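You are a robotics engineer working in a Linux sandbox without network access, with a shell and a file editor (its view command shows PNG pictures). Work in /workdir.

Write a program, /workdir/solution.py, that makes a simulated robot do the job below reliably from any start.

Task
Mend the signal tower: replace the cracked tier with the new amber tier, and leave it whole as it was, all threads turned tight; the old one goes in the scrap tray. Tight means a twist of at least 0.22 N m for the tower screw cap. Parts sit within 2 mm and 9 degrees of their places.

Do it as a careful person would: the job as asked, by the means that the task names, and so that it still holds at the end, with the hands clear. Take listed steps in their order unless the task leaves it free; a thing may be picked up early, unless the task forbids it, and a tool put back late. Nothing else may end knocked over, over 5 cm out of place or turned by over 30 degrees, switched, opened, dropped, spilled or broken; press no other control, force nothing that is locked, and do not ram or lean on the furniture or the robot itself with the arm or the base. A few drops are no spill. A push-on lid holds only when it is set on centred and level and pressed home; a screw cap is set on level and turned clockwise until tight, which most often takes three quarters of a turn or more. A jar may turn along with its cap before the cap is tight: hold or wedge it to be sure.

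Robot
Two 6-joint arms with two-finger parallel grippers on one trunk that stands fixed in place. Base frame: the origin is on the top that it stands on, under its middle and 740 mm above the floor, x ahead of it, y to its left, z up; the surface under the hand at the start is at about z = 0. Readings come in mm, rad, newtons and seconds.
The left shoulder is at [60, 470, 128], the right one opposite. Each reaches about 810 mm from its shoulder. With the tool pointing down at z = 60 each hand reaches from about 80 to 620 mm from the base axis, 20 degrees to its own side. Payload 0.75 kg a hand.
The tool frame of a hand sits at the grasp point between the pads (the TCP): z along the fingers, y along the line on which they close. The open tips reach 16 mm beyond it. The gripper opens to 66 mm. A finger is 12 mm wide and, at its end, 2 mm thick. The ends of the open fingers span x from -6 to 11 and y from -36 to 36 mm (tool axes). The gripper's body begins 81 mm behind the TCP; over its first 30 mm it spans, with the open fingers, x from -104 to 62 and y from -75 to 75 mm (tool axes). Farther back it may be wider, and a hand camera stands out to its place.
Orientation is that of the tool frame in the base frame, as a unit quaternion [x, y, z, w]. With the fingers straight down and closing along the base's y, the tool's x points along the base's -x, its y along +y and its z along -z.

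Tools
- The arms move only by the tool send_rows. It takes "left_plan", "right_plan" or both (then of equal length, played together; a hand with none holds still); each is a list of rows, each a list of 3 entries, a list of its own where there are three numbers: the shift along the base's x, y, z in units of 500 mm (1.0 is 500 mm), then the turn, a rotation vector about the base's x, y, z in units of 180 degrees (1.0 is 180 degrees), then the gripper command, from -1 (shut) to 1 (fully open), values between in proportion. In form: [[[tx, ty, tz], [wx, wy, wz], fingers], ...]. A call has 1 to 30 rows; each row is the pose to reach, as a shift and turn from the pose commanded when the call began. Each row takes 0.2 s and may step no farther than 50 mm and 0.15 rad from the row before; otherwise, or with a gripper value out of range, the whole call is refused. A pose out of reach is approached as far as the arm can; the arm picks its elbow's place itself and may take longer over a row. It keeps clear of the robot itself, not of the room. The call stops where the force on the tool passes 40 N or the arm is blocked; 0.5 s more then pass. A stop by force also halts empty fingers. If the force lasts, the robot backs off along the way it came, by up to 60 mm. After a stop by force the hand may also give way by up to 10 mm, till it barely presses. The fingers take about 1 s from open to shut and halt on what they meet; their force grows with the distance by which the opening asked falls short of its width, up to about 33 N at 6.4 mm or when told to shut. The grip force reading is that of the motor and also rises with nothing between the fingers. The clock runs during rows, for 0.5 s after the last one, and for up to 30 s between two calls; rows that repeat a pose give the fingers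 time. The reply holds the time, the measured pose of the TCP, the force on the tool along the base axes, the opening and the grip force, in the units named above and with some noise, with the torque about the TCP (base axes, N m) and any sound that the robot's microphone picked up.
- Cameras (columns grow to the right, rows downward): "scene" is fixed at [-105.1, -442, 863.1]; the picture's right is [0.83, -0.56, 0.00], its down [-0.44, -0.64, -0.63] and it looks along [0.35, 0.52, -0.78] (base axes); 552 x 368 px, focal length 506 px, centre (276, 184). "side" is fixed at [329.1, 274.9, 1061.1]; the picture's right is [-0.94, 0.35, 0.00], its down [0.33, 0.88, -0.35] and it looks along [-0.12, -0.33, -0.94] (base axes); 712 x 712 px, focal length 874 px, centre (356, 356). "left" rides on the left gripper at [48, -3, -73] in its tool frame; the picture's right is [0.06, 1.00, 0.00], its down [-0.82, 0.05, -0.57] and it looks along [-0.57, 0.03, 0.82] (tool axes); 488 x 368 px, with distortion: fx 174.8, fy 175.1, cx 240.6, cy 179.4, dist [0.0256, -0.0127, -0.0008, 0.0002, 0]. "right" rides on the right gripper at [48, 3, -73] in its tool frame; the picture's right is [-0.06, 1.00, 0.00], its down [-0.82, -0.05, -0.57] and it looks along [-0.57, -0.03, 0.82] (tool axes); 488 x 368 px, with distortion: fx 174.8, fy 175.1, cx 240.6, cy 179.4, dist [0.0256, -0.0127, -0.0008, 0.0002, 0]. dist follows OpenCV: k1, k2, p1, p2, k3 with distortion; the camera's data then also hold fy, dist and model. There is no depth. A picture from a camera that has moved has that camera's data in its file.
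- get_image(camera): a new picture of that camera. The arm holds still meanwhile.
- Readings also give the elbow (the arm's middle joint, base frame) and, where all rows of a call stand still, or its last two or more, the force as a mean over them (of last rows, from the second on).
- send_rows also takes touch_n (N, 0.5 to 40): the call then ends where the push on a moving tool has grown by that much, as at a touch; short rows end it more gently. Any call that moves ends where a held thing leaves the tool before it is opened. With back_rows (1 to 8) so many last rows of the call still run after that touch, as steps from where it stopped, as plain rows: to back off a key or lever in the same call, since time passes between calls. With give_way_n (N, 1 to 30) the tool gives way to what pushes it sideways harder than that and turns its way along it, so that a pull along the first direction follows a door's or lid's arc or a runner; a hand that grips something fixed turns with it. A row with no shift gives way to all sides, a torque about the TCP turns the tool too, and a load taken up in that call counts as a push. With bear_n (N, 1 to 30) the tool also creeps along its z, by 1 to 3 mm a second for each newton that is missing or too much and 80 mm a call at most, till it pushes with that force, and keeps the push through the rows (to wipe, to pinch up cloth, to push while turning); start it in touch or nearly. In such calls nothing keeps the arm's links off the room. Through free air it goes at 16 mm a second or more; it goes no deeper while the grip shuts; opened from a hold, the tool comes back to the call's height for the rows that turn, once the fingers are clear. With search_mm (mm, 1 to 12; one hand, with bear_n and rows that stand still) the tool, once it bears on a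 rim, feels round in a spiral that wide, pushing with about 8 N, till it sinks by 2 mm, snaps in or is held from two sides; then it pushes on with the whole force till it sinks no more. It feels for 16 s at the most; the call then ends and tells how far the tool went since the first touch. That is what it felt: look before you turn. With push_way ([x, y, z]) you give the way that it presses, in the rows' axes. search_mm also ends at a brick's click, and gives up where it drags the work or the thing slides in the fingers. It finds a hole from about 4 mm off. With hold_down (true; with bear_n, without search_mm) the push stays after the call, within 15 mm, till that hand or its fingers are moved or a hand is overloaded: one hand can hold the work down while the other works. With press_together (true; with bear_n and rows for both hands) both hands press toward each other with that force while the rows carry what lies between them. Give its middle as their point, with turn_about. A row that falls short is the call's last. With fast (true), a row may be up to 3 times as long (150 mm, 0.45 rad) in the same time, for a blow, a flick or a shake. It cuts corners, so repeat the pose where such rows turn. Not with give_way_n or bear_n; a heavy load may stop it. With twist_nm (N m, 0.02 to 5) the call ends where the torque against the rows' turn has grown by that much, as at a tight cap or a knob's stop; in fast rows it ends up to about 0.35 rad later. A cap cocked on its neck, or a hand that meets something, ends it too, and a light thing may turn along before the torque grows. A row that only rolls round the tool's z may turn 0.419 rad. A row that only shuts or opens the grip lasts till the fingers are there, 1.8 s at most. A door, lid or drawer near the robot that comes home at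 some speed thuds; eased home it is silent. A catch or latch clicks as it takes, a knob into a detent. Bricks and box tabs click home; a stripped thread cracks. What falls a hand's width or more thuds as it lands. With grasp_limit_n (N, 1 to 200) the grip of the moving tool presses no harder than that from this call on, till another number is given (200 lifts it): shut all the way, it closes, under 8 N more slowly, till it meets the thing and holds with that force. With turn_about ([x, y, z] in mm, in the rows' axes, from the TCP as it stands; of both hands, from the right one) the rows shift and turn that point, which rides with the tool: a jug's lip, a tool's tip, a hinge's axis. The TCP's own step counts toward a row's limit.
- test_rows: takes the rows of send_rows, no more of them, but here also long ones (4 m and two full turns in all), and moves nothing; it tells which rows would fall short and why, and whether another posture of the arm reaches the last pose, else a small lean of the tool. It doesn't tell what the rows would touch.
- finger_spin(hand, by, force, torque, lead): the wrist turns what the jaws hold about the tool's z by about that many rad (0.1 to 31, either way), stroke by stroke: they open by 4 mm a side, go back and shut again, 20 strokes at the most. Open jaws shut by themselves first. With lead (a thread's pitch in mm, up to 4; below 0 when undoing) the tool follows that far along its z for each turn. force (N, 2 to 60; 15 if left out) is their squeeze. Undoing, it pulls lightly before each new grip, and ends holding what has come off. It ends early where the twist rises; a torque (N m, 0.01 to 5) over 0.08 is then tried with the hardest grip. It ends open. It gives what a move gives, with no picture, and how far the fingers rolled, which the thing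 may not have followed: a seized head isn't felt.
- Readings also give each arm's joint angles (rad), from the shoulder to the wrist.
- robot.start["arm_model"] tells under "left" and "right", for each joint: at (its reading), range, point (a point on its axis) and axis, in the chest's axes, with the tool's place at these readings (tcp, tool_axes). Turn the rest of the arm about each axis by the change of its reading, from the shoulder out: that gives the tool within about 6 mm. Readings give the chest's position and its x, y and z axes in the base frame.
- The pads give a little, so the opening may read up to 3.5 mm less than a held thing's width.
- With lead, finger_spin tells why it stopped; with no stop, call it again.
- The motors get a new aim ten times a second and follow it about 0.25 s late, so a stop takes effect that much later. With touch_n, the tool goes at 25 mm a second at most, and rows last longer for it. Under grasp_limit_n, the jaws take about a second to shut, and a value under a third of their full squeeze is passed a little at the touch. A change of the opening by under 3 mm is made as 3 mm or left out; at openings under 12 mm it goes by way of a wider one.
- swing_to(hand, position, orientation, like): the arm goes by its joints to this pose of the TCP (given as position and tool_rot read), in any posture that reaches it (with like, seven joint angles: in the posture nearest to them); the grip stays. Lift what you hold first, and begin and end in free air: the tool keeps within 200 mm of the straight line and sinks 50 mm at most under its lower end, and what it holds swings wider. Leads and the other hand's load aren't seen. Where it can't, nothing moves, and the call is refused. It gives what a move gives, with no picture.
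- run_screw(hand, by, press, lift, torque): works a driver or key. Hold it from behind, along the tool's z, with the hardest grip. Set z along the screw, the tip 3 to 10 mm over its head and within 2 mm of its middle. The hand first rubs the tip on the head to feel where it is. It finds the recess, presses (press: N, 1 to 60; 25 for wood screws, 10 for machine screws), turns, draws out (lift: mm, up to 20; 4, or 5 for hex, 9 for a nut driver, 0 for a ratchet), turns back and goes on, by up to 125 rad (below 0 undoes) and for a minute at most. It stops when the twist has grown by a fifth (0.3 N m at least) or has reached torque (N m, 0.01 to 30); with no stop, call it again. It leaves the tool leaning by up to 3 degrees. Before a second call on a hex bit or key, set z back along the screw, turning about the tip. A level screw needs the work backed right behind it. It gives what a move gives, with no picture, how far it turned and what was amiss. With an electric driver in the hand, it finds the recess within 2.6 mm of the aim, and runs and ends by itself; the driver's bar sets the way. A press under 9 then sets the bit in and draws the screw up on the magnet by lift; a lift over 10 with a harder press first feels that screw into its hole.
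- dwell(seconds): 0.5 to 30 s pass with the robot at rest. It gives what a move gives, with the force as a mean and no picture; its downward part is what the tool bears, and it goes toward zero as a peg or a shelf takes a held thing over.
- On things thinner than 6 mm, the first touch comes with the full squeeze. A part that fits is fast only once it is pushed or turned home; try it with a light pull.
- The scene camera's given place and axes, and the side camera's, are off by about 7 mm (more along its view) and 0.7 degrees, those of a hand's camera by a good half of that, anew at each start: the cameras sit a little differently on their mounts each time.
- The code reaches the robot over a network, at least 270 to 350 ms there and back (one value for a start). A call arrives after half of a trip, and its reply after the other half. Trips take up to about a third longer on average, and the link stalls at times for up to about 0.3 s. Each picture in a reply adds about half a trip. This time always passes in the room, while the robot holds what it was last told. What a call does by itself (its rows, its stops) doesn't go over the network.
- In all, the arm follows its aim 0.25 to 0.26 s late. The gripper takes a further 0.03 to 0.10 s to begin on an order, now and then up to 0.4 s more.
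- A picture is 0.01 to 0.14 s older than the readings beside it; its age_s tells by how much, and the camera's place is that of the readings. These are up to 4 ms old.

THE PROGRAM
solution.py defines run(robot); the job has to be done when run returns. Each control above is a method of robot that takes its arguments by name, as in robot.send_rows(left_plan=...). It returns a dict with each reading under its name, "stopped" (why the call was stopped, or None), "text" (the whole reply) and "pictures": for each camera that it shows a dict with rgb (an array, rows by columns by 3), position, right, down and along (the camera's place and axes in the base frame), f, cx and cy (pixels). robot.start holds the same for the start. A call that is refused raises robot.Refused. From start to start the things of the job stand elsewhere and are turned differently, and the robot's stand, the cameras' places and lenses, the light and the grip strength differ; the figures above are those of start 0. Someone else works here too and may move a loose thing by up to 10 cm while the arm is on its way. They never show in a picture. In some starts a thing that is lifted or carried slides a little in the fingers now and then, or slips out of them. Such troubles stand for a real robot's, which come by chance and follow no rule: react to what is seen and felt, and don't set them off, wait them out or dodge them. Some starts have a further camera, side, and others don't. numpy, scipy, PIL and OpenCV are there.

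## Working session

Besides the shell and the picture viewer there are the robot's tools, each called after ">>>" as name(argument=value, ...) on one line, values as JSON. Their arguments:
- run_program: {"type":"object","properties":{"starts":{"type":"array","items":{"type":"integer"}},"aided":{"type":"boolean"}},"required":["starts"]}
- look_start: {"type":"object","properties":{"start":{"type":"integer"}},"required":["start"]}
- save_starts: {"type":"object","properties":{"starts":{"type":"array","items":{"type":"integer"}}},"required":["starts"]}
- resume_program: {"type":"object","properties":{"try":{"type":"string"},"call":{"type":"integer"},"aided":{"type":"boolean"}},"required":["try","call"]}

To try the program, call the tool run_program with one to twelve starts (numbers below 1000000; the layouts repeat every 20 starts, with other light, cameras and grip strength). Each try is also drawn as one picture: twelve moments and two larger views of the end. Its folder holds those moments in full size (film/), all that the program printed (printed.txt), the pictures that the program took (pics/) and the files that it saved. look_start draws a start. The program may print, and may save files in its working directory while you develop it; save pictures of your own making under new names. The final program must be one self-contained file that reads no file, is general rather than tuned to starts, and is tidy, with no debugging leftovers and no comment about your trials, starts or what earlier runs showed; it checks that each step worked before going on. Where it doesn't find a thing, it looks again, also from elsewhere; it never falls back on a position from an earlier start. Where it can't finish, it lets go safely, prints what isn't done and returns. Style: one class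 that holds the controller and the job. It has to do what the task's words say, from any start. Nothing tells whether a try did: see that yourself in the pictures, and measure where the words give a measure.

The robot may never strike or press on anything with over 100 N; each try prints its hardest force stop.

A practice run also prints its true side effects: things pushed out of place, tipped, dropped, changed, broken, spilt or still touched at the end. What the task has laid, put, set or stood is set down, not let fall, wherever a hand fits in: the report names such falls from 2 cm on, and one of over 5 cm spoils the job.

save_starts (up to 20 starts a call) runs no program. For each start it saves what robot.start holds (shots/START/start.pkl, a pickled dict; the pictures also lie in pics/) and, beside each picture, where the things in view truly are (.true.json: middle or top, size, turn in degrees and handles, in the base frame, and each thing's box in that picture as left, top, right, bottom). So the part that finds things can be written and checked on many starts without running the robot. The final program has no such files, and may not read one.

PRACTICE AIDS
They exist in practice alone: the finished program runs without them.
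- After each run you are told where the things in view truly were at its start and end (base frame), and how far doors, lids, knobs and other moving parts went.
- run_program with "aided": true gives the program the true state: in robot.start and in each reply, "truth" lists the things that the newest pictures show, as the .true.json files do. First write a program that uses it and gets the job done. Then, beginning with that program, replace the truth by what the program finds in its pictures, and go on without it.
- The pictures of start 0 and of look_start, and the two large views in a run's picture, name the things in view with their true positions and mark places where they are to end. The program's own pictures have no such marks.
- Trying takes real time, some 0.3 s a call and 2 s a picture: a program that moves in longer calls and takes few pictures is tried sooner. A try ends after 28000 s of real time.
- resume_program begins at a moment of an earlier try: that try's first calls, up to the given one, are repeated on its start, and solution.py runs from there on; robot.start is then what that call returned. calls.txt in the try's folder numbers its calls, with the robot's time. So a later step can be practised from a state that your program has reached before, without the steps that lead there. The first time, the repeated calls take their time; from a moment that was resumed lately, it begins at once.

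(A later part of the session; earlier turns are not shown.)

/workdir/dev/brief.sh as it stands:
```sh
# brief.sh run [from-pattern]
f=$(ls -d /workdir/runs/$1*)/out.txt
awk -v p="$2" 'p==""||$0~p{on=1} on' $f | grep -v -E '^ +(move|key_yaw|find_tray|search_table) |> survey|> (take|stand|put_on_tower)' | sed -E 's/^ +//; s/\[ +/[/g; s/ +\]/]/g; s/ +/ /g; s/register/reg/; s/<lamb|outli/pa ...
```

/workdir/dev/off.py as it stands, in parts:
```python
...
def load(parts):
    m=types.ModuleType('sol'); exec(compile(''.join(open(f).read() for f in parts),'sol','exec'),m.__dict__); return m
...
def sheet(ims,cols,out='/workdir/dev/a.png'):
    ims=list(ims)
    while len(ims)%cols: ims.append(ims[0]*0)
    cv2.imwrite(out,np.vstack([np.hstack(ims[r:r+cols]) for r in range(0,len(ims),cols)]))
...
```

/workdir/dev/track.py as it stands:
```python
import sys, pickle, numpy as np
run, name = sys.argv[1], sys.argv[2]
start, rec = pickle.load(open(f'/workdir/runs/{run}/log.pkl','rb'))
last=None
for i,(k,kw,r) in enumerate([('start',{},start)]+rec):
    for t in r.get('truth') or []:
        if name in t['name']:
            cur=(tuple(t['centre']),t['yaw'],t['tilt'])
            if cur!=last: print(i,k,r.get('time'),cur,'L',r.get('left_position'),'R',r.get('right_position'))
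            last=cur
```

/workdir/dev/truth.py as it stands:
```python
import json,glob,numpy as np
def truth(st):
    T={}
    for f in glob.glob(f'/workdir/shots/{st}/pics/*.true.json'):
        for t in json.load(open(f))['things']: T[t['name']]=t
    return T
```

```bash
cd /workdir && python3 - <<'EOF'
import json,glob
for s in range(20):
    seen={}
    for f in glob.glob(f'shots/{s}/pics/*.true.json')+glob.glob(f'shots/{s}/*.true.json'):
        d=json.load(open(f))
        for t in (d if isinstance(d,list) else d.get('things',d)):
            seen[t['name']]=t
    print(s, ' | '.join(f"{n.split()[-1] if 'leaf' in n else n.split()[0]} {seen[n]['centre'][:2]} {seen[n]['yaw']:.0f}" for n in ('green tier','signal tower leaflet','scrap tray','amber tier') if n in seen), seen.get('signal tower leaflet',{}).get('size'))
print(sorted(seen))
print(seen['signal tower leaflet'])
EOF
cat dev/off.py | head -120; cat dev/c4.py
```

```text
0 green [220.0, -50.0] -90 | leaflet [551.0, 72.0] -74 | scrap [270.0, 190.0] -87 | amber [101.0, -24.0] 144 [420.0, 193.0, 265.0]
1 green [220.0, -100.0] -90 | amber [328.0, -8.0] 179 None
2 green [170.0, -50.0] -90 | leaflet [494.0, 107.0] -106 | scrap [220.0, 190.0] -87 | amber [173.0, -144.0] 23 [420.0, 193.0, 265.0]
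3 green [120.0, -50.0] -90 | leaflet [415.0, 193.0] -92 | scrap [170.0, 190.0] -87 | amber [247.0, -53.0] -155 [420.0, 193.0, 265.0]
4 green [320.0, -100.0] -90 | amber [127.0, -135.0] 139 None
5 green [320.0, 50.0] -90 | leaflet [610.0, 254.0] -97 | scrap [370.0, 290.0] -87 | amber [169.0, 21.0] 158 [420.0, 193.0, 265.0]
6 green [270.0, -50.0] -90 | leaflet [552.0, 148.0] -81 | scrap [320.0, 190.0] -87 | amber [142.0, -156.0] -87 [420.0, 193.0, 265.0]
7 green [220.0, 100.0] -90 | leaflet [478.0, 300.0] -84 | scrap [270.0, 340.0] -87 | amber [110.0, 74.0] 57 [420.0, 193.0, 265.0]
8 green [170.0, 0.0] -90 | leaflet [471.0, 309.0] -86 | scrap [220.0, 240.0] -87 | amber [96.0, -84.0] 91 [420.0, 193.0, 265.0]
9 green [320.0, 0.0] -90 | scrap [370.0, 240.0] -87 | amber [360.0, -128.0] 73 None
10 green [120.0, -50.0] -90 | leaflet [456.0, 149.0] -73 | scrap [170.0, 190.0] -87 | amber [12.0, -179.0] -76 [420.0, 193.0, 265.0]
11 green [170.0, -50.0] -90 | leaflet [449.0, 218.0] -89 | scrap [220.0, 190.0] -87 | amber [235.0, -185.0] 103 [420.0, 193.0, 265.0]
12 green [270.0, -50.0] -90 | leaflet [622.0, 58.0] -101 | scrap [320.0, 190.0] -87 | amber [251.0, -149.0] -175 [420.0, 193.0, 265.0]
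13 green [220.0, -100.0] -90 | leaflet [519.0, 72.0] -104 | amber [135.0, -85.0] 142 [420.0, 193.0, 265.0]
14 green [320.0, 50.0] -90 | leaflet [590.0, 265.0] -85 | scrap [370.0, 290.0] -87 | amber [126.0, -66.0] -124 [420.0, 193.0, 265.0]
15 green [270.0, 0.0] -90 | leaflet [534.0, 196.0] -79 | scrap [320.0, 240.0] -87 | amber [289.0, -116.0] 32 [420.0, 193.0, 265.0]
16 green [220.0, -50.0] -90 | leaflet [507.0, 283.0] -81 | scrap [270.0, 190.0] -87 | amber [327.0, -98.0] -69 [420.0, 193.0, 265.0]
17 green [170.0, 50.0] -90 | leaflet [502.0, 223.0] -92 | scrap [220.0, 290.0] -87 | amber [151.0, -153.0] -38 [420.0, 193.0, 265.0]
18 green [220.0, -50.0] -90 | scrap [270.0, 190.0] -87 | amber [340.0, -155.0] 85 None
19 green [170.0, -100.0] -90 | amber [119.0, -241.0] 96 None
['amber tier', 'blue tier', 'cracked tier', 'green tier', 'purple tier', 'red tier', 'scrap', 'tower screw cap']
import pickle,sys,glob,types,cv2,numpy as np,importlib
sys.path.insert(0,'/workdir'); sys.path.insert(0,'/workdir/dev')
np.set_printoptions(precision=2,suppress=True,linewidth=200)
from truth import truth
def load(parts):
    m=types.ModuleType('sol'); exec(compile(''.join(open(f).read() for f in parts),'sol','exec'),m.__dict__); return m
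S=load(sorted(f for f in glob.glob('/workdir/dev/src/[a-x]_*.py')))
def collected(st):
    o=pickle.load(open(sorted(glob.glob(f'/workdir/runs/0[12]*_start{st}/log.pkl'))[0],'rb'))
    T=truth(st%20)
    for p in o['pics']:
        for t in p[3]: T[t['name']]=t
    return o,T
def u8(im): return np.clip(im[...,::-1],0,255).astype(np.uint8)
def sheet(ims,cols,out='/workdir/dev/a.png'):
    ims=list(ims)
    while len(ims)%cols: ims.append(ims[0]*0)
    cv2.imwrite(out,np.vstack([np.hstack(ims[r:r+cols]) for r in range(0,len(ims),cols)]))
def drawfit(m,v,pose,outline,size=300,txt=''):
    e=outline(S.carry(np.linalg.inv(pose),v.pose[:3,3])); u=m.project(v,S.carry(pose,e[:,:3]))
    c=(u.min(0)+u.max(0))/2; h=max(np.ptp(u,axis=0))/2+8; k=size/(2*h)
    A=np.array([[k,0,-k*(c[0]-h)],[0,k,-k*(c[1]-h)]]); im=cv2.warpAffine(u8(255*(v.image/255)**.75),A,(size,size),flags=cv2.INTER_CUBIC)
    op=m.sample(v.open,u)
    for p,o in zip(u,op): cv2.circle(im,tuple(((A@np.r_[p,1])*8).astype(int).tolist()),8,(255,255,0) if o>.99 else (255,0,255),-1,cv2.LINE_AA,3)
    cv2.putText(im,txt,(3,size-6),0,.45,(0,255,255),1,cv2.LINE_AA)
    return im
def surveys():
    C=pickle.load(open('/workdir/dev/survey.pkl','rb'))
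    for st,(V,tower,T,c) in C.items():
        m=S.TowerMender(types.SimpleNamespace(start=pickle.load(open(f'/workdir/shots/{st%20}/start.pkl','rb')))); m.tower=tower
        V=[types.SimpleNamespace(**{**vars(v),'image':v.image.astype(np.float32),'open':v.open.astype(np.float32),'maps':{}}) for v in V]
        yield st,m,V,T,tower[:3,3]-c
class Replay:
    class Refused(Exception): pass
    def __init__(s,run):
        s.start,s.rec=pickle.load(open(glob.glob(f'/workdir/runs/{run}*/log.pkl')[0],'rb')); s.i=0; s.truth={}
        if 'NOSIDE = 1' in open(glob.glob(f'/workdir/runs/{run}*/')[0]+'solution.py').read(): s.start['pictures'].pop('side',None)
    def __getattr__(s,k):
        def call(**kw):
            n,_,r=s.rec[s.i]; s.i+=1
            assert n==k,(s.i,n,k)
            for t in r.get('truth') or []: s.truth[t['name']]=t
            return r
        return call
def run_module(run):
    src=open(glob.glob(f'/workdir/runs/{run}*/')[0]+'solution.py').read().split('# ---- development harness')[0]
    m=types.ModuleType('old'); exec(compile(src,'old','exec'),m.__dict__); return m
NAME={'cap':'tower screw cap','red':'red tier','cracked':'cracked tier','amber':'amber tier','green':'green tier'}
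def part_views(run):
    """replay a run with its own program, and cache the views of part fits"""
    import os,copy
    f=glob.glob(f'/workdir/runs/{run}*/')[0]+'parts.pkl'
    if not os.path.exists(f):
        O=run_module(run); R=Replay(run); m=O.TowerMender(R); out=[]; cur={}
        po=O.TowerMender.part_outline; rg=O.TowerMender.register
        def part_outline(s,name,*a): cur['n']=name; return po(s,name,*a)
        def register(s,view,outline,guess,spread,shifts=None,*a):
            r=rg(s,view,outline,guess,spread,shifts,*a); name=cur.pop('n',None)
            if name:
                arm=s.arms[view.camera]; v=copy.copy(view); v.image=view.image.astype(np.float16); v.open=view.open.astype(np.uint8); v.maps={}
                out.append(dict(name=name,view=v,guess=guess,spread=spread,shifts=shifts,pose=r.pose,quality=r.quality,held=arm.held,rod=name in s.stack,tool=s.tool(arm),tower=s.tower,truth=R.truth.get(NAME[name]),call=R.i))
            return r
        O.TowerMender.part_outline=part_outline; O.TowerMender.register=register
        try: m.mend()
        except (AssertionError,IndexError) as e: print('replay ended',e)
        pickle.dump(out,open(f,'wb'))
    out=pickle.load(open(f,'rb'))
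    for o in out: o['view'].image=o['view'].image.astype(np.float32); o['view'].open=o['view'].open.astype(np.float32)
    return out
def blank_mender(): return S.TowerMender(types.SimpleNamespace(start=pickle.load(open('/workdir/shots/0/start.pkl','rb'))))
def tower_views(run):
    import os,copy
    f=glob.glob(f'/workdir/runs/{run}*/')[0]+'towers.pkl'
    if not os.path.exists(f):
        O=run_module(run); R=Replay(run); m=O.TowerMender(R); out=[]; rg=O.TowerMender.register
        def register(s,view,outline,guess,spread,shifts=None,*a):
            r=rg(s,view,outline,guess,spread,shifts,*a)
            if outline.__name__=='tower_outline' and view.camera in S.HANDS:
                arm=s.arms[view.camera]; v=copy.copy(view); v.image=view.image.astype(np.float16); v.open=view.open.astype(np.uint8); v.maps={}
                out.append(dict(view=v,guess=guess,shifts=shifts,pose=r.pose,quality=r.quality,held=arm.held,stack=list(s.stack),tool=s.tool(arm),call=R.i))
            return r
        O.TowerMender.register=register
        try: m.mend()
        except (AssertionError,IndexError) as e: print('replay ended',e)
        pickle.dump(out,open(f,'wb'))
    out=pickle.load(open(f,'rb'))
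    for o in out: o['view'].image=o['view'].image.astype(np.float32); o['view'].open=o['view'].open.astype(np.float32)
    return out
from off import *
import time
ims=[]; noside=len(sys.argv)>1
for st in range(100,120):
    t0=time.time()
    o,T=collected(st); m=S.TowerMender(types.SimpleNamespace(start=o['start']))
    c=np.array(T['red tier']['centre'])*[1,1,0]
    pics=[p for p in o['pics'] if not(noside and p[0]=='side')]; n=len(pics)-4
    def look(p): m.state=p[1]; return m.look(p[0],p[2])
    V=[look(p) for p in pics[:n]]; V.sort(key=lambda v:v.camera in S.HANDS)
    m.tower=m.find_tower(V); e0=np.degrees(S.wrap(S.bearing(m.tower[:3,0])-np.pi))
    ok=[m.sight_tower(v,70) for v in V if v.camera in S.HANDS]
    ok+=[m.sight_tower(look(p),25) for p in pics[n:]]
    V=[look(p) for p in pics[:n]]; ok+=[m.sight_tower(v,30) for v in V]
    m.bare=np.any([m.bare_table(v) for v in V],0); m.views=V; m.tray=m.find_tray(V); off=m.tower[:3,3]-c
    txt=f"{st} y{e0:.0f} {'' if all(ok) else ok} tray {(m.tray[:3,3]-T['scrap tray']['centre']-off)[:2].round()} {np.degrees(S.bearing(m.tray[:3,0])):.0f} rod {[int(m.shows_on_rod(k)) for k in ('cap','red','cracked')]} {m.locate('amber')} "
    m.key=np.pi; m.poses['amber']=S.upright(m.poses['amber'][:3,3],np.radians(T['amber tier']['yaw']-90))
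    def show(name,target):
        global txt
        try: p=m.plan(name,target)
        except RuntimeError as e: txt+=f' | {name} FAIL'; return
        t=m.poses[name]@p.grasp; g=p.goal@p.grasp
        txt+=f" | {name[:3]} {p.arm.name[0]} h{np.degrees(m.heading(p.arm,t)):.0f}>{np.degrees(m.heading(p.arm,g)):.0f} l{np.degrees(np.arccos(-t[2,2])):.0f}"+(f" {p.goal[:2,3].astype(int).tolist()}" if p.target=='table' else '')
        if name in m.stack: m.stack.remove(name)
        else: m.bare|=m.distances(m.poses[name][:3,3])<45
        m.poses[name]=p.goal
        if p.target=='table': m.bare&=m.distances(p.goal[:3,3])>38
        if p.target!=target: show(name,target)
        elif target=='tower': m.stack.append(name)
    for name,target in (('cap','table'),('red','table'),('cracked','tray'),('amber','tower'),('red','tower'),('cap','tower')):
        if name in m.stack: m.poses[name]=m.seat_pose(name)
        if name=='amber':
            r=m.map_room(name); im=np.dstack([(r.low>0)*200,(r.free>0)*200,(r.tall>0)*(r.low>0)*200+(r.tall<=0)*255]).astype(np.uint8)[::-1,::-1]; ims.append(im)
        show(name,target)
    print(txt,'%.0fs'%(time.time()-t0))
sheet(ims,5)Traceback (most recent call last):
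  File "<stdin>", line 10, in <module>
KeyError: 'signal tower leaflet'
```

```bash
cd /workdir && bash dev/brief.sh 023_start4 'bring cracked' | head -42 | cut -c1-170; echo; bash dev/brief.sh 023_start5 'bring red tower' | head -32
```

```text
> bring cracked tray #130 t245
locate cracked tower [326.3 -99.3 82.] yaw179.9 tilt0.0 TRUE [320.0, -100.0] z82.0 key-180 tilt0
plan cracked left -> tray [380. 136. 4.] yaw-135.0 tilt0.0 from [326.3 -99.3 116.] yaw120.0 tilt36.0
> inspect left cracked #130 t245
reg f23 left tower q0.91 d[-1.3 1.9 2.9] [-0. -0.3 0.4]
reg f24 left part q0.88 d[-0.7 1.3 1.3] [-0.1 -0.2 0.]
inspect [324.7 -97.7 83.3] yaw176.2 tilt0.0 TRUE [320.0, -100.0] z82.0 key-180 tilt0 tower [325.4 -99.]
settle #140 l [324.7 -97.4 116.5] h2 l35.5 s0.878 F[3.1 -5.6 3.2] Tz0.02 w66.0 miss[0. -0.3 0.8][-0.5 -0.2 -0.2]
grip #141 -1 l [324.5 -97.2 115.7] h2 l35.4 s0.878 F[-0.8 -0.8 1.1] Tz0.01 w52.9
> put_in_tray left #143 t271
reg f25 left part q0.69 d[0.1 0. 0.6] [-0.1 0.1 0.1]
check_held True grip [18.5 -0. 27.3] -> [356.4 143. 261.4] yaw-150.2 tilt0.1 TRUE [353.0, 141.0] z261.0 key-131 tilt0
reg f26 left part q0.72 d[-0. 0. -0.2] [0. -0.2 -0.]
check_held True grip [18.5 -0. 27.1] -> [228.3 347.7 299.] yaw148.8 tilt13.4 TRUE [227.0, 340.0] z290.0 key166 tilt13
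reg f27 left tower q0.00 d[0. -0. -0.] [0. 0. 0.]
reg f28 right tower q0.82 d[-0.8 -1.6 -0.1] [-0.6 0.6 0.4]
reg f29 left part q0.65 d[0.4 0.1 0.5] [-0.1 0.8 0.1]
check_held True grip [18.8 0.1 27.6] -> [354.4 134.5 260.3] yaw-140.2 tilt1.2 TRUE [351.0, 131.0] z261.0 key-117 tilt0
reg f30 left part q0.77 d[-0.2 -0.1 -0.6] [0.1 -0.8 -0.1]
check_held True grip [18.7 0. 27.] -> [228.3 347.7 297.7] yaw149.0 tilt13.5 TRUE [227.0, 339.0] z289.0 key165 tilt14
reg f31 left tower q0.00 d[0. 0. -0.] [0. 0. 0.]
reg f32 right tower q0.82 d[-0.8 -1.5 0.5] [-0.6 0.7 0.4]
reg f33 left part q0.66 d[0.1 0.1 0.2] [-0.1 0.2 0.]
check_held True grip [18.7 0.1 27.2] -> [354.4 135.8 261.9] yaw-141.5 tilt0.5 TRUE [351.0, 133.0] z261.0 key-117 tilt0
reg f34 left part q0.74 d[0. -0.1 -0.2] [0.1 -0.2 -0.1]
check_held True grip [18.7 0. 27.] -> [227.6 348.3 298.6] yaw148.2 tilt13.5 TRUE [226.0, 340.0] z290.0 key166 tilt14
reg f35 left tower q0.00 d[-0. 0. 0.] [0. 0. 0.]
reg f36 right tower q0.82 d[-0.8 -1.4 0.3] [-0.6 0.8 0.5]
reg f37 left part q0.64 d[0.3 0. 0.5] [-0.1 0.8 0.]
check_held True grip [19. 0.1 27.6] -> [354.3 135.9 257.5] yaw-139.8 tilt1.5 TRUE [351.0, 133.0] z257.0 key-116 tilt1
reg f38 left part q0.71 d[-0.3 -0. -0.6] [0. -0.9 -0.]
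check_held True grip [18.7 0. 27.] -> [228. 347.9 297.5] yaw148.9 tilt13.7 TRUE [227.0, 340.0] z289.0 key165 tilt14
reg f39 left tower q0.00 d[-0. 0. 0.] [0. 0. 0.]
reg f40 right tower q0.81 d[-0.9 -1.5 0.4] [-0.7 0.8 0.5]
EXC RuntimeError('the scrap tray is not where it was')
> free_hands #171 t316
> put_on_table left #171 t316
reg f41 left part q0.70 d[0. -0. 0.1] [-0. 0.1 0.]
check_held True grip [18.8 0. 27.1] -> [199.5 139.5 126.] yaw121.1 tilt0.2 TRUE [195.0, 137.0] z126.0 key138 tilt0
reg f42 left part q0.69 d[0. 0.1 0.1] [-0. 0.1 0.]
check_held True grip [18.8 0.1 27.1] -> [201. 139.9 44.5] yaw120.0 tilt0.3 TRUE [197.0, 137.0] z45.0 key137 tilt0
feel #184 l [201.2 139.2 32.8] h-55 l36.2 s0.473 F[0.8 0.8 10.8] Tz-0.15 w52.9 miss[-1.1 1.3 -7.8][0.7 0. -0.4] left 7.8 drag 3.9

> bring red tower #206 t381
reg f37 left tower q0.72 d[0.4 0.2 -0.1] [0.7 0.7 -0.2]
reg f38 right tower q0.60 d[2.1 6.5 -6.1] [-2. 0.8 -0.2]
locate red table [240. -100. 0.] yaw165.0 tilt0.0 TRUE [246.0, -101.0] z0.0 key168 tilt0
plan red left -> tower [315.7 51.4 122.] yaw177.3 tilt0.0 from [240. -100. 34.] yaw105.0 tilt12.0
> inspect left red #212 t388
reg f39 left part q0.90 d[1.1 0.6 1.1] [0.4 -0.2 -0.]
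inspect [241.1 -99.4 1.1] yaw165.3 tilt0.0 TRUE [246.0, -101.0] z0.0 key168 tilt0 tower [315.7 51.4]
settle #225 l [241.7 -98.8 35.] h-3 l12.1 s0.932 F[2.4 -8.3 1.3] Tz-0.02 w65.6 miss[-0.7 -0.6 0.1][0.1 -0.1 0.3]
grip #226 -1 l [241.7 -98.8 35.] h-3 l12.1 s0.932 F[-1.4 3.3 0.1] Tz0.00 w52.9
> thread_on_rod left #227 t419
reg f40 left part q0.80 d[-0.2 1.1 -0.1] [-0.3 0.2 0.1]
check_held True grip [6.5 0.4 33.2] -> [316.9 52.2 205.2] yaw176.8 tilt0.5 TRUE [321.0, 50.0] z204.0 key-180 tilt0
reg f41 left tower q0.77 d[0.8 0.9 0.5] [0.4 -0.2 0.2]
reg f42 left part q0.80 d[0.2 -0.1 -0.3] [0. -0.1 -0.]
check_held True grip [6.7 0.2 32.9] -> [315.4 49. 188.1] yaw177.2 tilt0.2 TRUE [321.0, 47.0] z187.0 key-180 tilt0
reg f43 left tower q0.79 d[0.4 1. 0.4] [0.2 -0.1 0.3]
settle #234 l [314.5 51.9 214.4] h-4 l12.2 s0.873 F[-2.1 3.5 -3.6] Tz0.03 w52.9 miss[0.4 -0.3 1.2][0. -0.1 -0.1]
feel #239 l [314.6 52.4 209.6] h-4 l12.6 s0.866 F[2. -4.6 11.] Tz0.00 w52.9 miss[0.3 -0.7 -11.][0.4 0.2 -0.2] left 11.0 drag 4.0
reg f44 left part q0.80 d[0. -0. -0.] [0. 0.2 -0.]
check_held True grip [6.7 0.2 32.9] -> [314.8 51.8 176.] yaw177.7 tilt0.2 TRUE [320.0, 50.0] z175.0 key-180 tilt0
reg f45 left tower q0.85 d[-0.1 0.8 -0.3] [0.2 -0.1 0.2]
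# 241 send_rows {'bear_n': 8, 'search_mm': 5} STOP stopped in row 3 (left hand): it sank and bears again, or is held from two sides; the commanded pose is now the measure
feel #262 l [314.5 51.9 202.7] h-4 l13.0 s0.858 F[-4.6 7.7 -3.7] Tz-0.02 w52.9 miss[0.3 -0.1 -4.2][0.4 0.5 -0.] left -4.2 drag 4.0
EXC RuntimeError('the red part did not find the rod')
EXC RuntimeError('the red part did not find the rod')
> free_hands #262 t475
> put_on_table left #262 t475
reg f46 left part q0.84 d[0.6 0.1 1.1] [0.1 -0. -0.]
check_held True grip [7.3 0.3 34.] -> [158.4 21. 135.3] yaw-144.0 tilt1.3 TRUE [164.0, 19.0] z133.0 key-142 tilt1
reg f47 left part q0.84 d[0. 0. -0.] [-0. 0. 0.]
check_held True grip [7.3 0.3 34.] -> [165.7 21.7 46.3] yaw-149.8 tilt0.9 TRUE [171.0, 20.0] z44.0 key-147 tilt1
```

```bash
cd /workdir && bash dev/brief.sh 023_start9 | grep -v -E '^(reg|roll|grip|settle)' | head -75 | cut -c1-175
```

```text
> set_up #0 t0
locate amber table [364. -124. 0.] yaw0.0 tilt0.0 TRUE [360.0, -128.0] z0.0 key-17 tilt0
> bring cap table #26 t44
locate cap tower [323.1 1.5 168.] yaw180.0 tilt0.0 TRUE [320.0, 0.0] z168.0 key-180 tilt0
plan cap left -> table [160. 40. 0.] yaw180.0 tilt0.0 from [323.1 1.5 191.] yaw75.0 tilt0.0
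> inspect left cap #26 t44
inspect [322.4 2.4 168.7] yaw-180.0 tilt0.0 TRUE [320.0, 0.0] z168.0 key-180 tilt0 tower [322.4 2.1]
> unscrew left #34 t65
feel #39 l [322.1 0.8 192.6] h150 l0.6 s0.987 F[0.7 -4. -0.5] Tz0.03 w52.2 miss[0. -0.1 8.2][0.6 0.3 -0.3] left 8.2 drag 0.0
feel #51 l [322. 1.9 194.5] h150 l0.5 s0.988 F[9.5 -17.4 9.2] Tz0.01 w53.0 miss[0. 0.1 7.9][0.1 -0.2 -0.7] left 7.9 drag 0.0
feel #70 l [322.1 2.4 195.7] h150 l0.1 s0.989 F[-1.5 3. -1.1] Tz0.04 w52.5 miss[-0. -0. 8.][0.2 -0.1 -0.5] left 8.0 drag 0.0
feel #89 l [321.9 1.1 207.7] h150 l2.0 s0.989 F[-0.4 0. -0.3] Tz0.03 w52.0 miss[0.1 -0.4 -1.4][1. 0.5 -0.9] left -1.4 drag 0.0
> put_on_table left #91 t213
check_held True grip [-0.3 -0.1 26.9] -> [160.5 41.6 130.5] yaw179.9 tilt0.8 TRUE [159.0, 38.0] z131.0 key70 tilt1
check_held True grip [-0.2 -0.1 26.8] -> [159.2 39.9 45.6] yaw-179.9 tilt0.8 TRUE [157.0, 36.0] z46.0 key70 tilt0
feel #103 l [159.7 40.7 26.3] h47 l0.2 s0.744 F[-0.1 0.5 13.7] Tz0.03 w52.0 miss[0. -0.5 -7.4][0.3 -0. -0.] left 7.4 drag 3.5
locate cap table [164. 44. 0.] yaw180.0 tilt0.0 TRUE [158.0, 37.0] z0.0 key71 tilt0
> bring red table #110 t242
locate red tower [324.1 1.4 122.] yaw179.7 tilt0.0 TRUE [320.0, 0.0] z122.0 key-180 tilt0
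plan red left -> table [180. -100. 0.] yaw119.7 tilt0.0 from [324.1 1.4 156.] yaw120.0 tilt12.0
> inspect left red #110 t242
inspect [322.6 2.5 123.3] yaw177.9 tilt0.0 TRUE [320.0, 0.0] z122.0 key-180 tilt0 tower [323. 1.7]
> put_on_table left #119 t262
check_held True grip [7.3 -0.1 36.3] -> [181.9 -94. 111.7] yaw123.9 tilt1.7 TRUE [178.0, -97.0] z110.0 key126 tilt2
EXC RuntimeError('the left arm fell short of its aim')
EXC RuntimeError('the left arm fell short of its aim')
> free_hands #123 t271
> put_on_table left #123 t271
EXC RuntimeError('the left arm fell short of its aim')
# 127 SOUND ['heard: thud']
locate red table [348. 144. 0.] yaw177.9 tilt0.0 TRUE [87.0, -11.0] z-11.0 key-67 tilt90
> bring cracked tray #158 t357
locate cracked tower [324. 1.7 82.] yaw177.9 tilt0.0 TRUE [320.0, 0.0] z82.0 key-180 tilt0
plan cracked left -> tray [376. 240. 4.] yaw-135.0 tilt0.0 from [324. 1.7 116.] yaw120.0 tilt12.0
> inspect left cracked #158 t357
inspect [323.2 2.7 83.2] yaw177.4 tilt0.0 TRUE [320.0, 0.0] z82.0 key-180 tilt0 tower [323.6 1.9]
> put_in_tray left #169 t384
check_held True grip [6.7 0.1 34.1] -> [354.5 250.4 260.] yaw-130.6 tilt0.7 TRUE [351.0, 249.0] z259.0 key-128 tilt1
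check_held True grip [6.5 0.2 36.9] -> [378.2 239.5 43.2] yaw-130.8 tilt2.2 TRUE [374.0, 238.0] z41.0 key-129 tilt2
feel #179 l [379.8 239.7 42.4] h15 l9.2 s0.627 F[-0.8 0.8 11.4] Tz0.05 w52.6 miss[0.9 -0. -8.9][0.4 0.2 -0.5] left 8.9 drag 3.5
locate cracked tray [384. 244. 4.] yaw-134.5 tilt0.0 TRUE [375.0, 238.0] z4.0 key-133 tilt0
> bring amber tower #186 t408
locate amber table [364. -124. 0.] yaw0.0 tilt0.0 TRUE [360.0, -128.0] z0.0 key-17 tilt0
plan amber right -> tower [323.8 0.9 82.] yaw178.0 tilt0.0 from [364. -124. 34.] yaw90.0 tilt12.0
> inspect right amber #186 t408
inspect [363.2 -125.5 2.5] yaw-14.8 tilt0.0 TRUE [360.0, -128.0] z0.0 key-17 tilt0 tower [323.8 0.9]
plan amber right -> tower [323.8 0.9 82.] yaw178.0 tilt0.0 from [363.2 -125.5 36.5] yaw15.0 tilt12.0
> inspect right amber #190 t423
inspect [364.2 -126.1 2.2] yaw-15.6 tilt0.0 TRUE [360.0, -128.0] z0.0 key-17 tilt0 tower [323.8 0.9]
> thread_on_rod right #206 t459
check_held True grip [7.3 0.2 34.2] -> [324.2 4.7 200.4] yaw177.4 tilt0.2 TRUE [322.0, 4.0] z198.0 key176 tilt0
check_held True grip [7.2 0.4 34.1] -> [323.5 1.4 183.4] yaw178.3 tilt0.6 TRUE [321.0, 1.0] z181.0 key177 tilt1
feel #229 r [323. 0.6 199.5] h-36 l12.2 s0.943 F[6.4 16.3 5.] Tz-0.03 w53.0 miss[0.3 -0.4 0.3][0.3 -0. 0.2] left -0.3 drag 5.8
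feel #241 r [322.5 0.7 119.2] h-36 l13.3 s0.881 F[-1.6 5. 12.1] Tz-0.07 w53.0 miss[0.8 -0.5 -10.4][-0.9 0.6 -0.2] left 10.4 drag 3.3
> inspect right amber #242 t516
inspect [322.3 0.3 83.5] yaw177.6 tilt0.0 TRUE [320.0, 0.0] z82.0 key176 tilt0 tower [323.7 0.8]
> bring red tower #245 t519
locate red table [348. 144. 0.] yaw177.9 tilt0.0 TRUE [87.0, -11.0] z-11.0 key-67 tilt90
plan red left -> tower [324.1 1.8 122.] yaw177.8 tilt0.0 from [348. 144. 34.] yaw165.0 tilt24.0
> inspect left red #276 t592
EXC RuntimeError('the red part is not where it was')
> free_hands #279 t604
locate red table [380. 144. 0.] yaw177.9 tilt0.0 TRUE [87.0, -11.0] z-11.0 key-67 tilt90
plan red left -> tower [324.1 1.5 122.] yaw177.9 tilt0.0 from [380. 144. 34.] yaw-180.0 tilt24.0
> inspect left red #311 t678
EXC RuntimeError('the red part is not where it was')
> free_hands #314 t690
locate red tray [384. 256. 4.] yaw177.9 tilt0.0 TRUE [87.0, -11.0] z-11.0 key-67 tilt90
plan red left -> tower [324.7 1.7 122.] yaw177.8 tilt0.0 from [384. 256. 38.] yaw135.0 tilt24.0
> inspect left red #346 t765
inspect [380.9 240.2 4.8] yaw-137.0 tilt0.0 TRUE [87.0, -11.0] z-11.0 key-67 tilt90 tower [324.7 1.7]
plan red left -> tower [324.7 1.7 122.] yaw177.8 tilt0.0 from [380.9 240.2 38.8] yaw-180.0 tilt12.0
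> inspect left red #349 t777
inspect [380.5 239.8 5.1] yaw-135.1 tilt0.0 TRUE [87.0, -11.0] z-11.0 key-67 tilt90 tower [324.7 1.7]
> thread_on_rod left #360 t798
```

```bash
cd /workdir && python3 - <<'EOF'
import pickle,numpy as np
s=pickle.load(open('shots/0/start.pkl','rb'))
m=s['arm_model']['right']
for k in m: print(k, np.round(np.array(m[k]),3).tolist())
print({k:v for k,v in s.items() if k not in('pictures','arm_model','text')})
EOF
```

```text
at [1.046, 0.345, 0.0, 0.72, -0.0, 2.09, 1.044]
range [[-3.054, 3.054], [-1.815, 1.222], [0.0, 0.0], [0.035, 3.107], [-3.054, 3.054], [-1.833, 2.199], [-3.054, 3.054]]
point [[60.0, -470.0, -48.0], [60.0, -470.0, 0.0], [60.0, -470.0, 0.0], [138.9, -333.7, 262.2], [226.5, -182.3, 359.1], [270.3, -106.6, 407.6], [269.6, -107.8, 302.9]]
axis [[0.0, 0.0, 1.0], [-0.866, 0.501, 0.0], [0.0, 0.0, 0.0], [-0.866, 0.501, 0.0], [0.438, 0.757, 0.484], [-0.866, 0.501, -0.0], [-0.007, -0.012, -1.0]]Traceback (most recent call last):
    return bound(*args, **kwds)
numpy._core._exceptions._UFuncOutputCastingError: Cannot cast ufunc 'multiply' output from dtype('float64') to dtype('bool') with casting rule 'same_kind'

During handling of the above exception, another exception occurred:

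Traceback (most recent call last):
  File "<stdin>", line 4, in <module>
numpy._core._exceptions._UFuncOutputCastingError: Cannot cast ufunc 'multiply' output from dtype('float64') to dtype('bool') with casting rule 'same_kind'
```

```bash
cd /workdir && python3 - <<'EOF'
import pickle,numpy as np,re,collections,glob
C=collections.Counter(); ex={}
for f in sorted(glob.glob('runs/02[23]*/log.pkl')):
    s,rec=pickle.load(open(f,'rb'))
    for i,(k,kw,r) in enumerate(rec):
        for l in r['text'].split('\n'):
            if l.startswith(('left_','right_','chest','time')): continue
            key=re.sub(r'[-\d.]+','#',l)[:150]; C[key]+=1; ex.setdefault(key,[]).append((f[5:16],i+1,l))
for k,n in C.most_common(): print(n, ex[k][0][:2], ex[k][0][2][:330], [e[:2] for e in ex[k][1:6]] if n<12 else '')
EOF
grep -n -A12 '> put_on_table left #119' runs/023_start9/out.txt | cut -c1-200
```

```text
1263 ('022_start0/', 9) right joints allow a turn about the tool's z of: [4.189, -1.745] 
830 ('022_start0/', 6) left joints allow a turn about the tool's z of: [1.745, -4.189] 
485 ('022_start0/', 3) taken 
4 ('022_start0/', 303) stopped in row 11 (right hand): the torque grew by the amount asked; the commanded pose is now the measured one [('023_start1/', 306), ('023_start3/', 359), ('023_start4/', 370)]
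4 ('023_start2/', 248) right hand out of reach, approached as far as the arm can: row 6 (row 6: the arm would meet the robot's body; short by 15.0 mm and 0.0 rad) [('023_start2/', 283), ('023_start2/', 319), ('023_start2/', 355)]
2 ('023_start5/', 403) stopped in row 9 (left hand): the torque grew by the amount asked; the commanded pose is now the measured one [('023_start9/', 487)]
1 ('023_start2/', 214) stopped in row 6 (right hand): the held thing left the tool; the commanded pose is now the measured one []
1 ('023_start3/', 253) the right tool went since the first touch: [-2.3, -2.0, -55.7] []
1 ('023_start3/', 253) stopped in row 3 (right hand): it sank and bears again, or is held from two sides; the commanded pose is now the measured one []
1 ('023_start5/', 241) the left tool went since the first touch: [-0.1, 0.4, -40.1] []
1 ('023_start5/', 241) stopped in row 3 (left hand): it sank and bears again, or is held from two sides; the commanded pose is now the measured one []
1 ('023_start9/', 127) heard: thud []
100:  > put_on_table left #119 t262
101-     move #120 l [ 177.6 -104.3  235.1] h-44 l20.2 s0.991 F[-1.3  5.9 -1.5] Tz-0.03 w52.8 miss[2.4 4.4 2.9][9.6 2.  0.4]
102-     move #121 l [182.3 -95.1 148.7] h-44 l10.3 s0.983 F[-1.6  5.  -0.6] Tz0.01 w52.8 miss[-2.3 -4.9 11.3][-1.9 -0.4 -0.5]
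103-     register f19 left outli q0.78 d[-0.2 -0.   0. ] [-0.1 -0.3  0. ]
104-     key_yaw 3.7
105-     check_held True grip [ 7.3 -0.1 36.3] -> [181.9 -94.  111.7] yaw123.9 tilt1.7 TRUE [178.0, -97.0] z110.0 key126 tilt2
106-    > stand left #122 t269
107-      EXC RuntimeError('the left arm fell short of its aim')
108-    EXC RuntimeError('the left arm fell short of its aim')
109-  > free_hands  #123 t271
110-    > put_on_table left #123 t271
111-       move #124 l [179.5 -98.8 222.4] h-48 l18.2 s0.989 F[ 2.7 -8.9 -0.4] Tz0.04 w52.8 miss[-3.7  1.  15.6][ 9.7  1.8 -0.3]
112-       move #125 l [ 180.  -102.6  234.1] h32 l18.7 s0.993 F[-2.9 17.4 -8.5] Tz-0.07 w52.6 miss[0.  2.6 3.9][ 7.9  1.6 -0. ]
```

```bash
cd /workdir && python3 dev/track.py 023_start2 'red tier' | tail -8; python3 dev/track.py 023_start9 'red tier' | tail -5; cat > dev/crops.py <<'EOF'
import sys, pickle, numpy as np, cv2
sys.path.insert(0,'/workdir/dev')
from off import sheet
name=sys.argv[1]; ims=[]
for spec in sys.argv[2:]:
    run,a,b=spec.split(':')
    start, rec = pickle.load(open(f'/workdir/runs/{run}/log.pkl','rb'))
    for i,(k,kw,r) in enumerate(rec):
        if k=='get_image' and int(a)<=i+1<=int(b):
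            cam=kw['camera']; p=r['pictures'][cam]
            for t in r.get('truth') or []:
                if t['name']==name:
                    c=np.array(t['centre'],float); R=np.array([p['right'],p['down'],p['along']]); l=R@(c-p['position'])
                    u=l[:2]/l[2]*p['f']+[p['cx'],p['cy']]; h=max(14,60*p['f']/l[2]); k_=100/h
                    A=np.array([[k_,0,-k_*(u[0]-h)],[0,k_,-k_*(u[1]-h)]])
                    im=cv2.warpAffine(np.ascontiguousarray(p['rgb'][...,::-1]),A,(200,200),flags=cv2.INTER_CUBIC)
                    im=(255*(im/255)**.75).astype(np.uint8)
                    cv2.putText(im,f'{run[4:]} {i+1} {cam}',(2,194),0,.4,(0,255,255),1); ims.append(im); T=t
print(len(ims),T); sheet(ims[:30],6)
EOF
python3 dev/crops.py 'red tier' 023_start2:214:262 023_start9:127:160
```

```text
117 send_rows 238.6 ((101.0, -239.0, 30.0), -90.0, 0) L [231.6, 336.1, 333.8] R [101.5, -240.9, 38.1]
118 send_rows 240.0 ((101.0, -238.0, 27.0), -90.0, 0) L [231.6, 336.1, 333.8] R [101.6, -240.3, 35.5]
119 send_rows 241.4 ((101.0, -239.0, 25.0), -90.0, 0) L [231.6, 336.1, 333.8] R [101.4, -241.1, 34.0]
120 send_rows 242.8 ((102.0, -239.0, 24.0), -90.0, 0) L [231.6, 336.1, 333.8] R [102.1, -241.1, 32.5]
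121 send_rows 244.2 ((102.0, -239.0, 23.0), -90.0, 0) L [231.6, 336.1, 333.8] R [102.2, -240.8, 31.7]
122 send_rows 245.6 ((102.0, -238.0, 23.0), -90.0, 0) L [231.6, 336.1, 333.8] R [102.3, -240.6, 31.7]
213 send_rows 395.9 ((101.0, -238.0, 23.0), -90.0, 0) L [228.5, 336.7, 333.9] R [101.2, -240.4, 32.9]
214 send_rows 398.3 ((117.0, -300.0, 27.0), -165.0, 90) L [228.5, 336.7, 333.9] R [100.1, -238.3, 147.7]
124 send_rows 274.6 ((176.0, -103.0, 208.0), -149.0, 8) L [179.0, -96.3, 222.4] R [222.6, -339.7, 324.2]
125 send_rows 279.2 ((178.0, -107.0, 217.0), -70.0, 9) L [179.7, -100.2, 231.8] R [222.6, -339.7, 324.2]
126 send_rows 281.8 ((178.0, -101.0, 120.0), -69.0, 1) L [181.0, -96.9, 135.3] R [222.6, -339.7, 324.2]
127 send_rows 283.2 ((82.0, -13.0, 27.0), 23.0, 90) L [181.0, -96.6, 134.7] R [222.6, -339.7, 324.2]
128 send_rows 286.0 ((87.0, -11.0, 27.0), 23.0, 90) L [180.7, -99.2, 231.4] R [222.6, -339.7, 324.2]
35 {'name': 'red tier', 'centre': [87.0, -11.0, 27.0], 'size': [54.0, 54.0, 46.0], 'yaw': 23.0, 'tilt': 90, 'foot_top_z': [-11.0, 65.0]}
```

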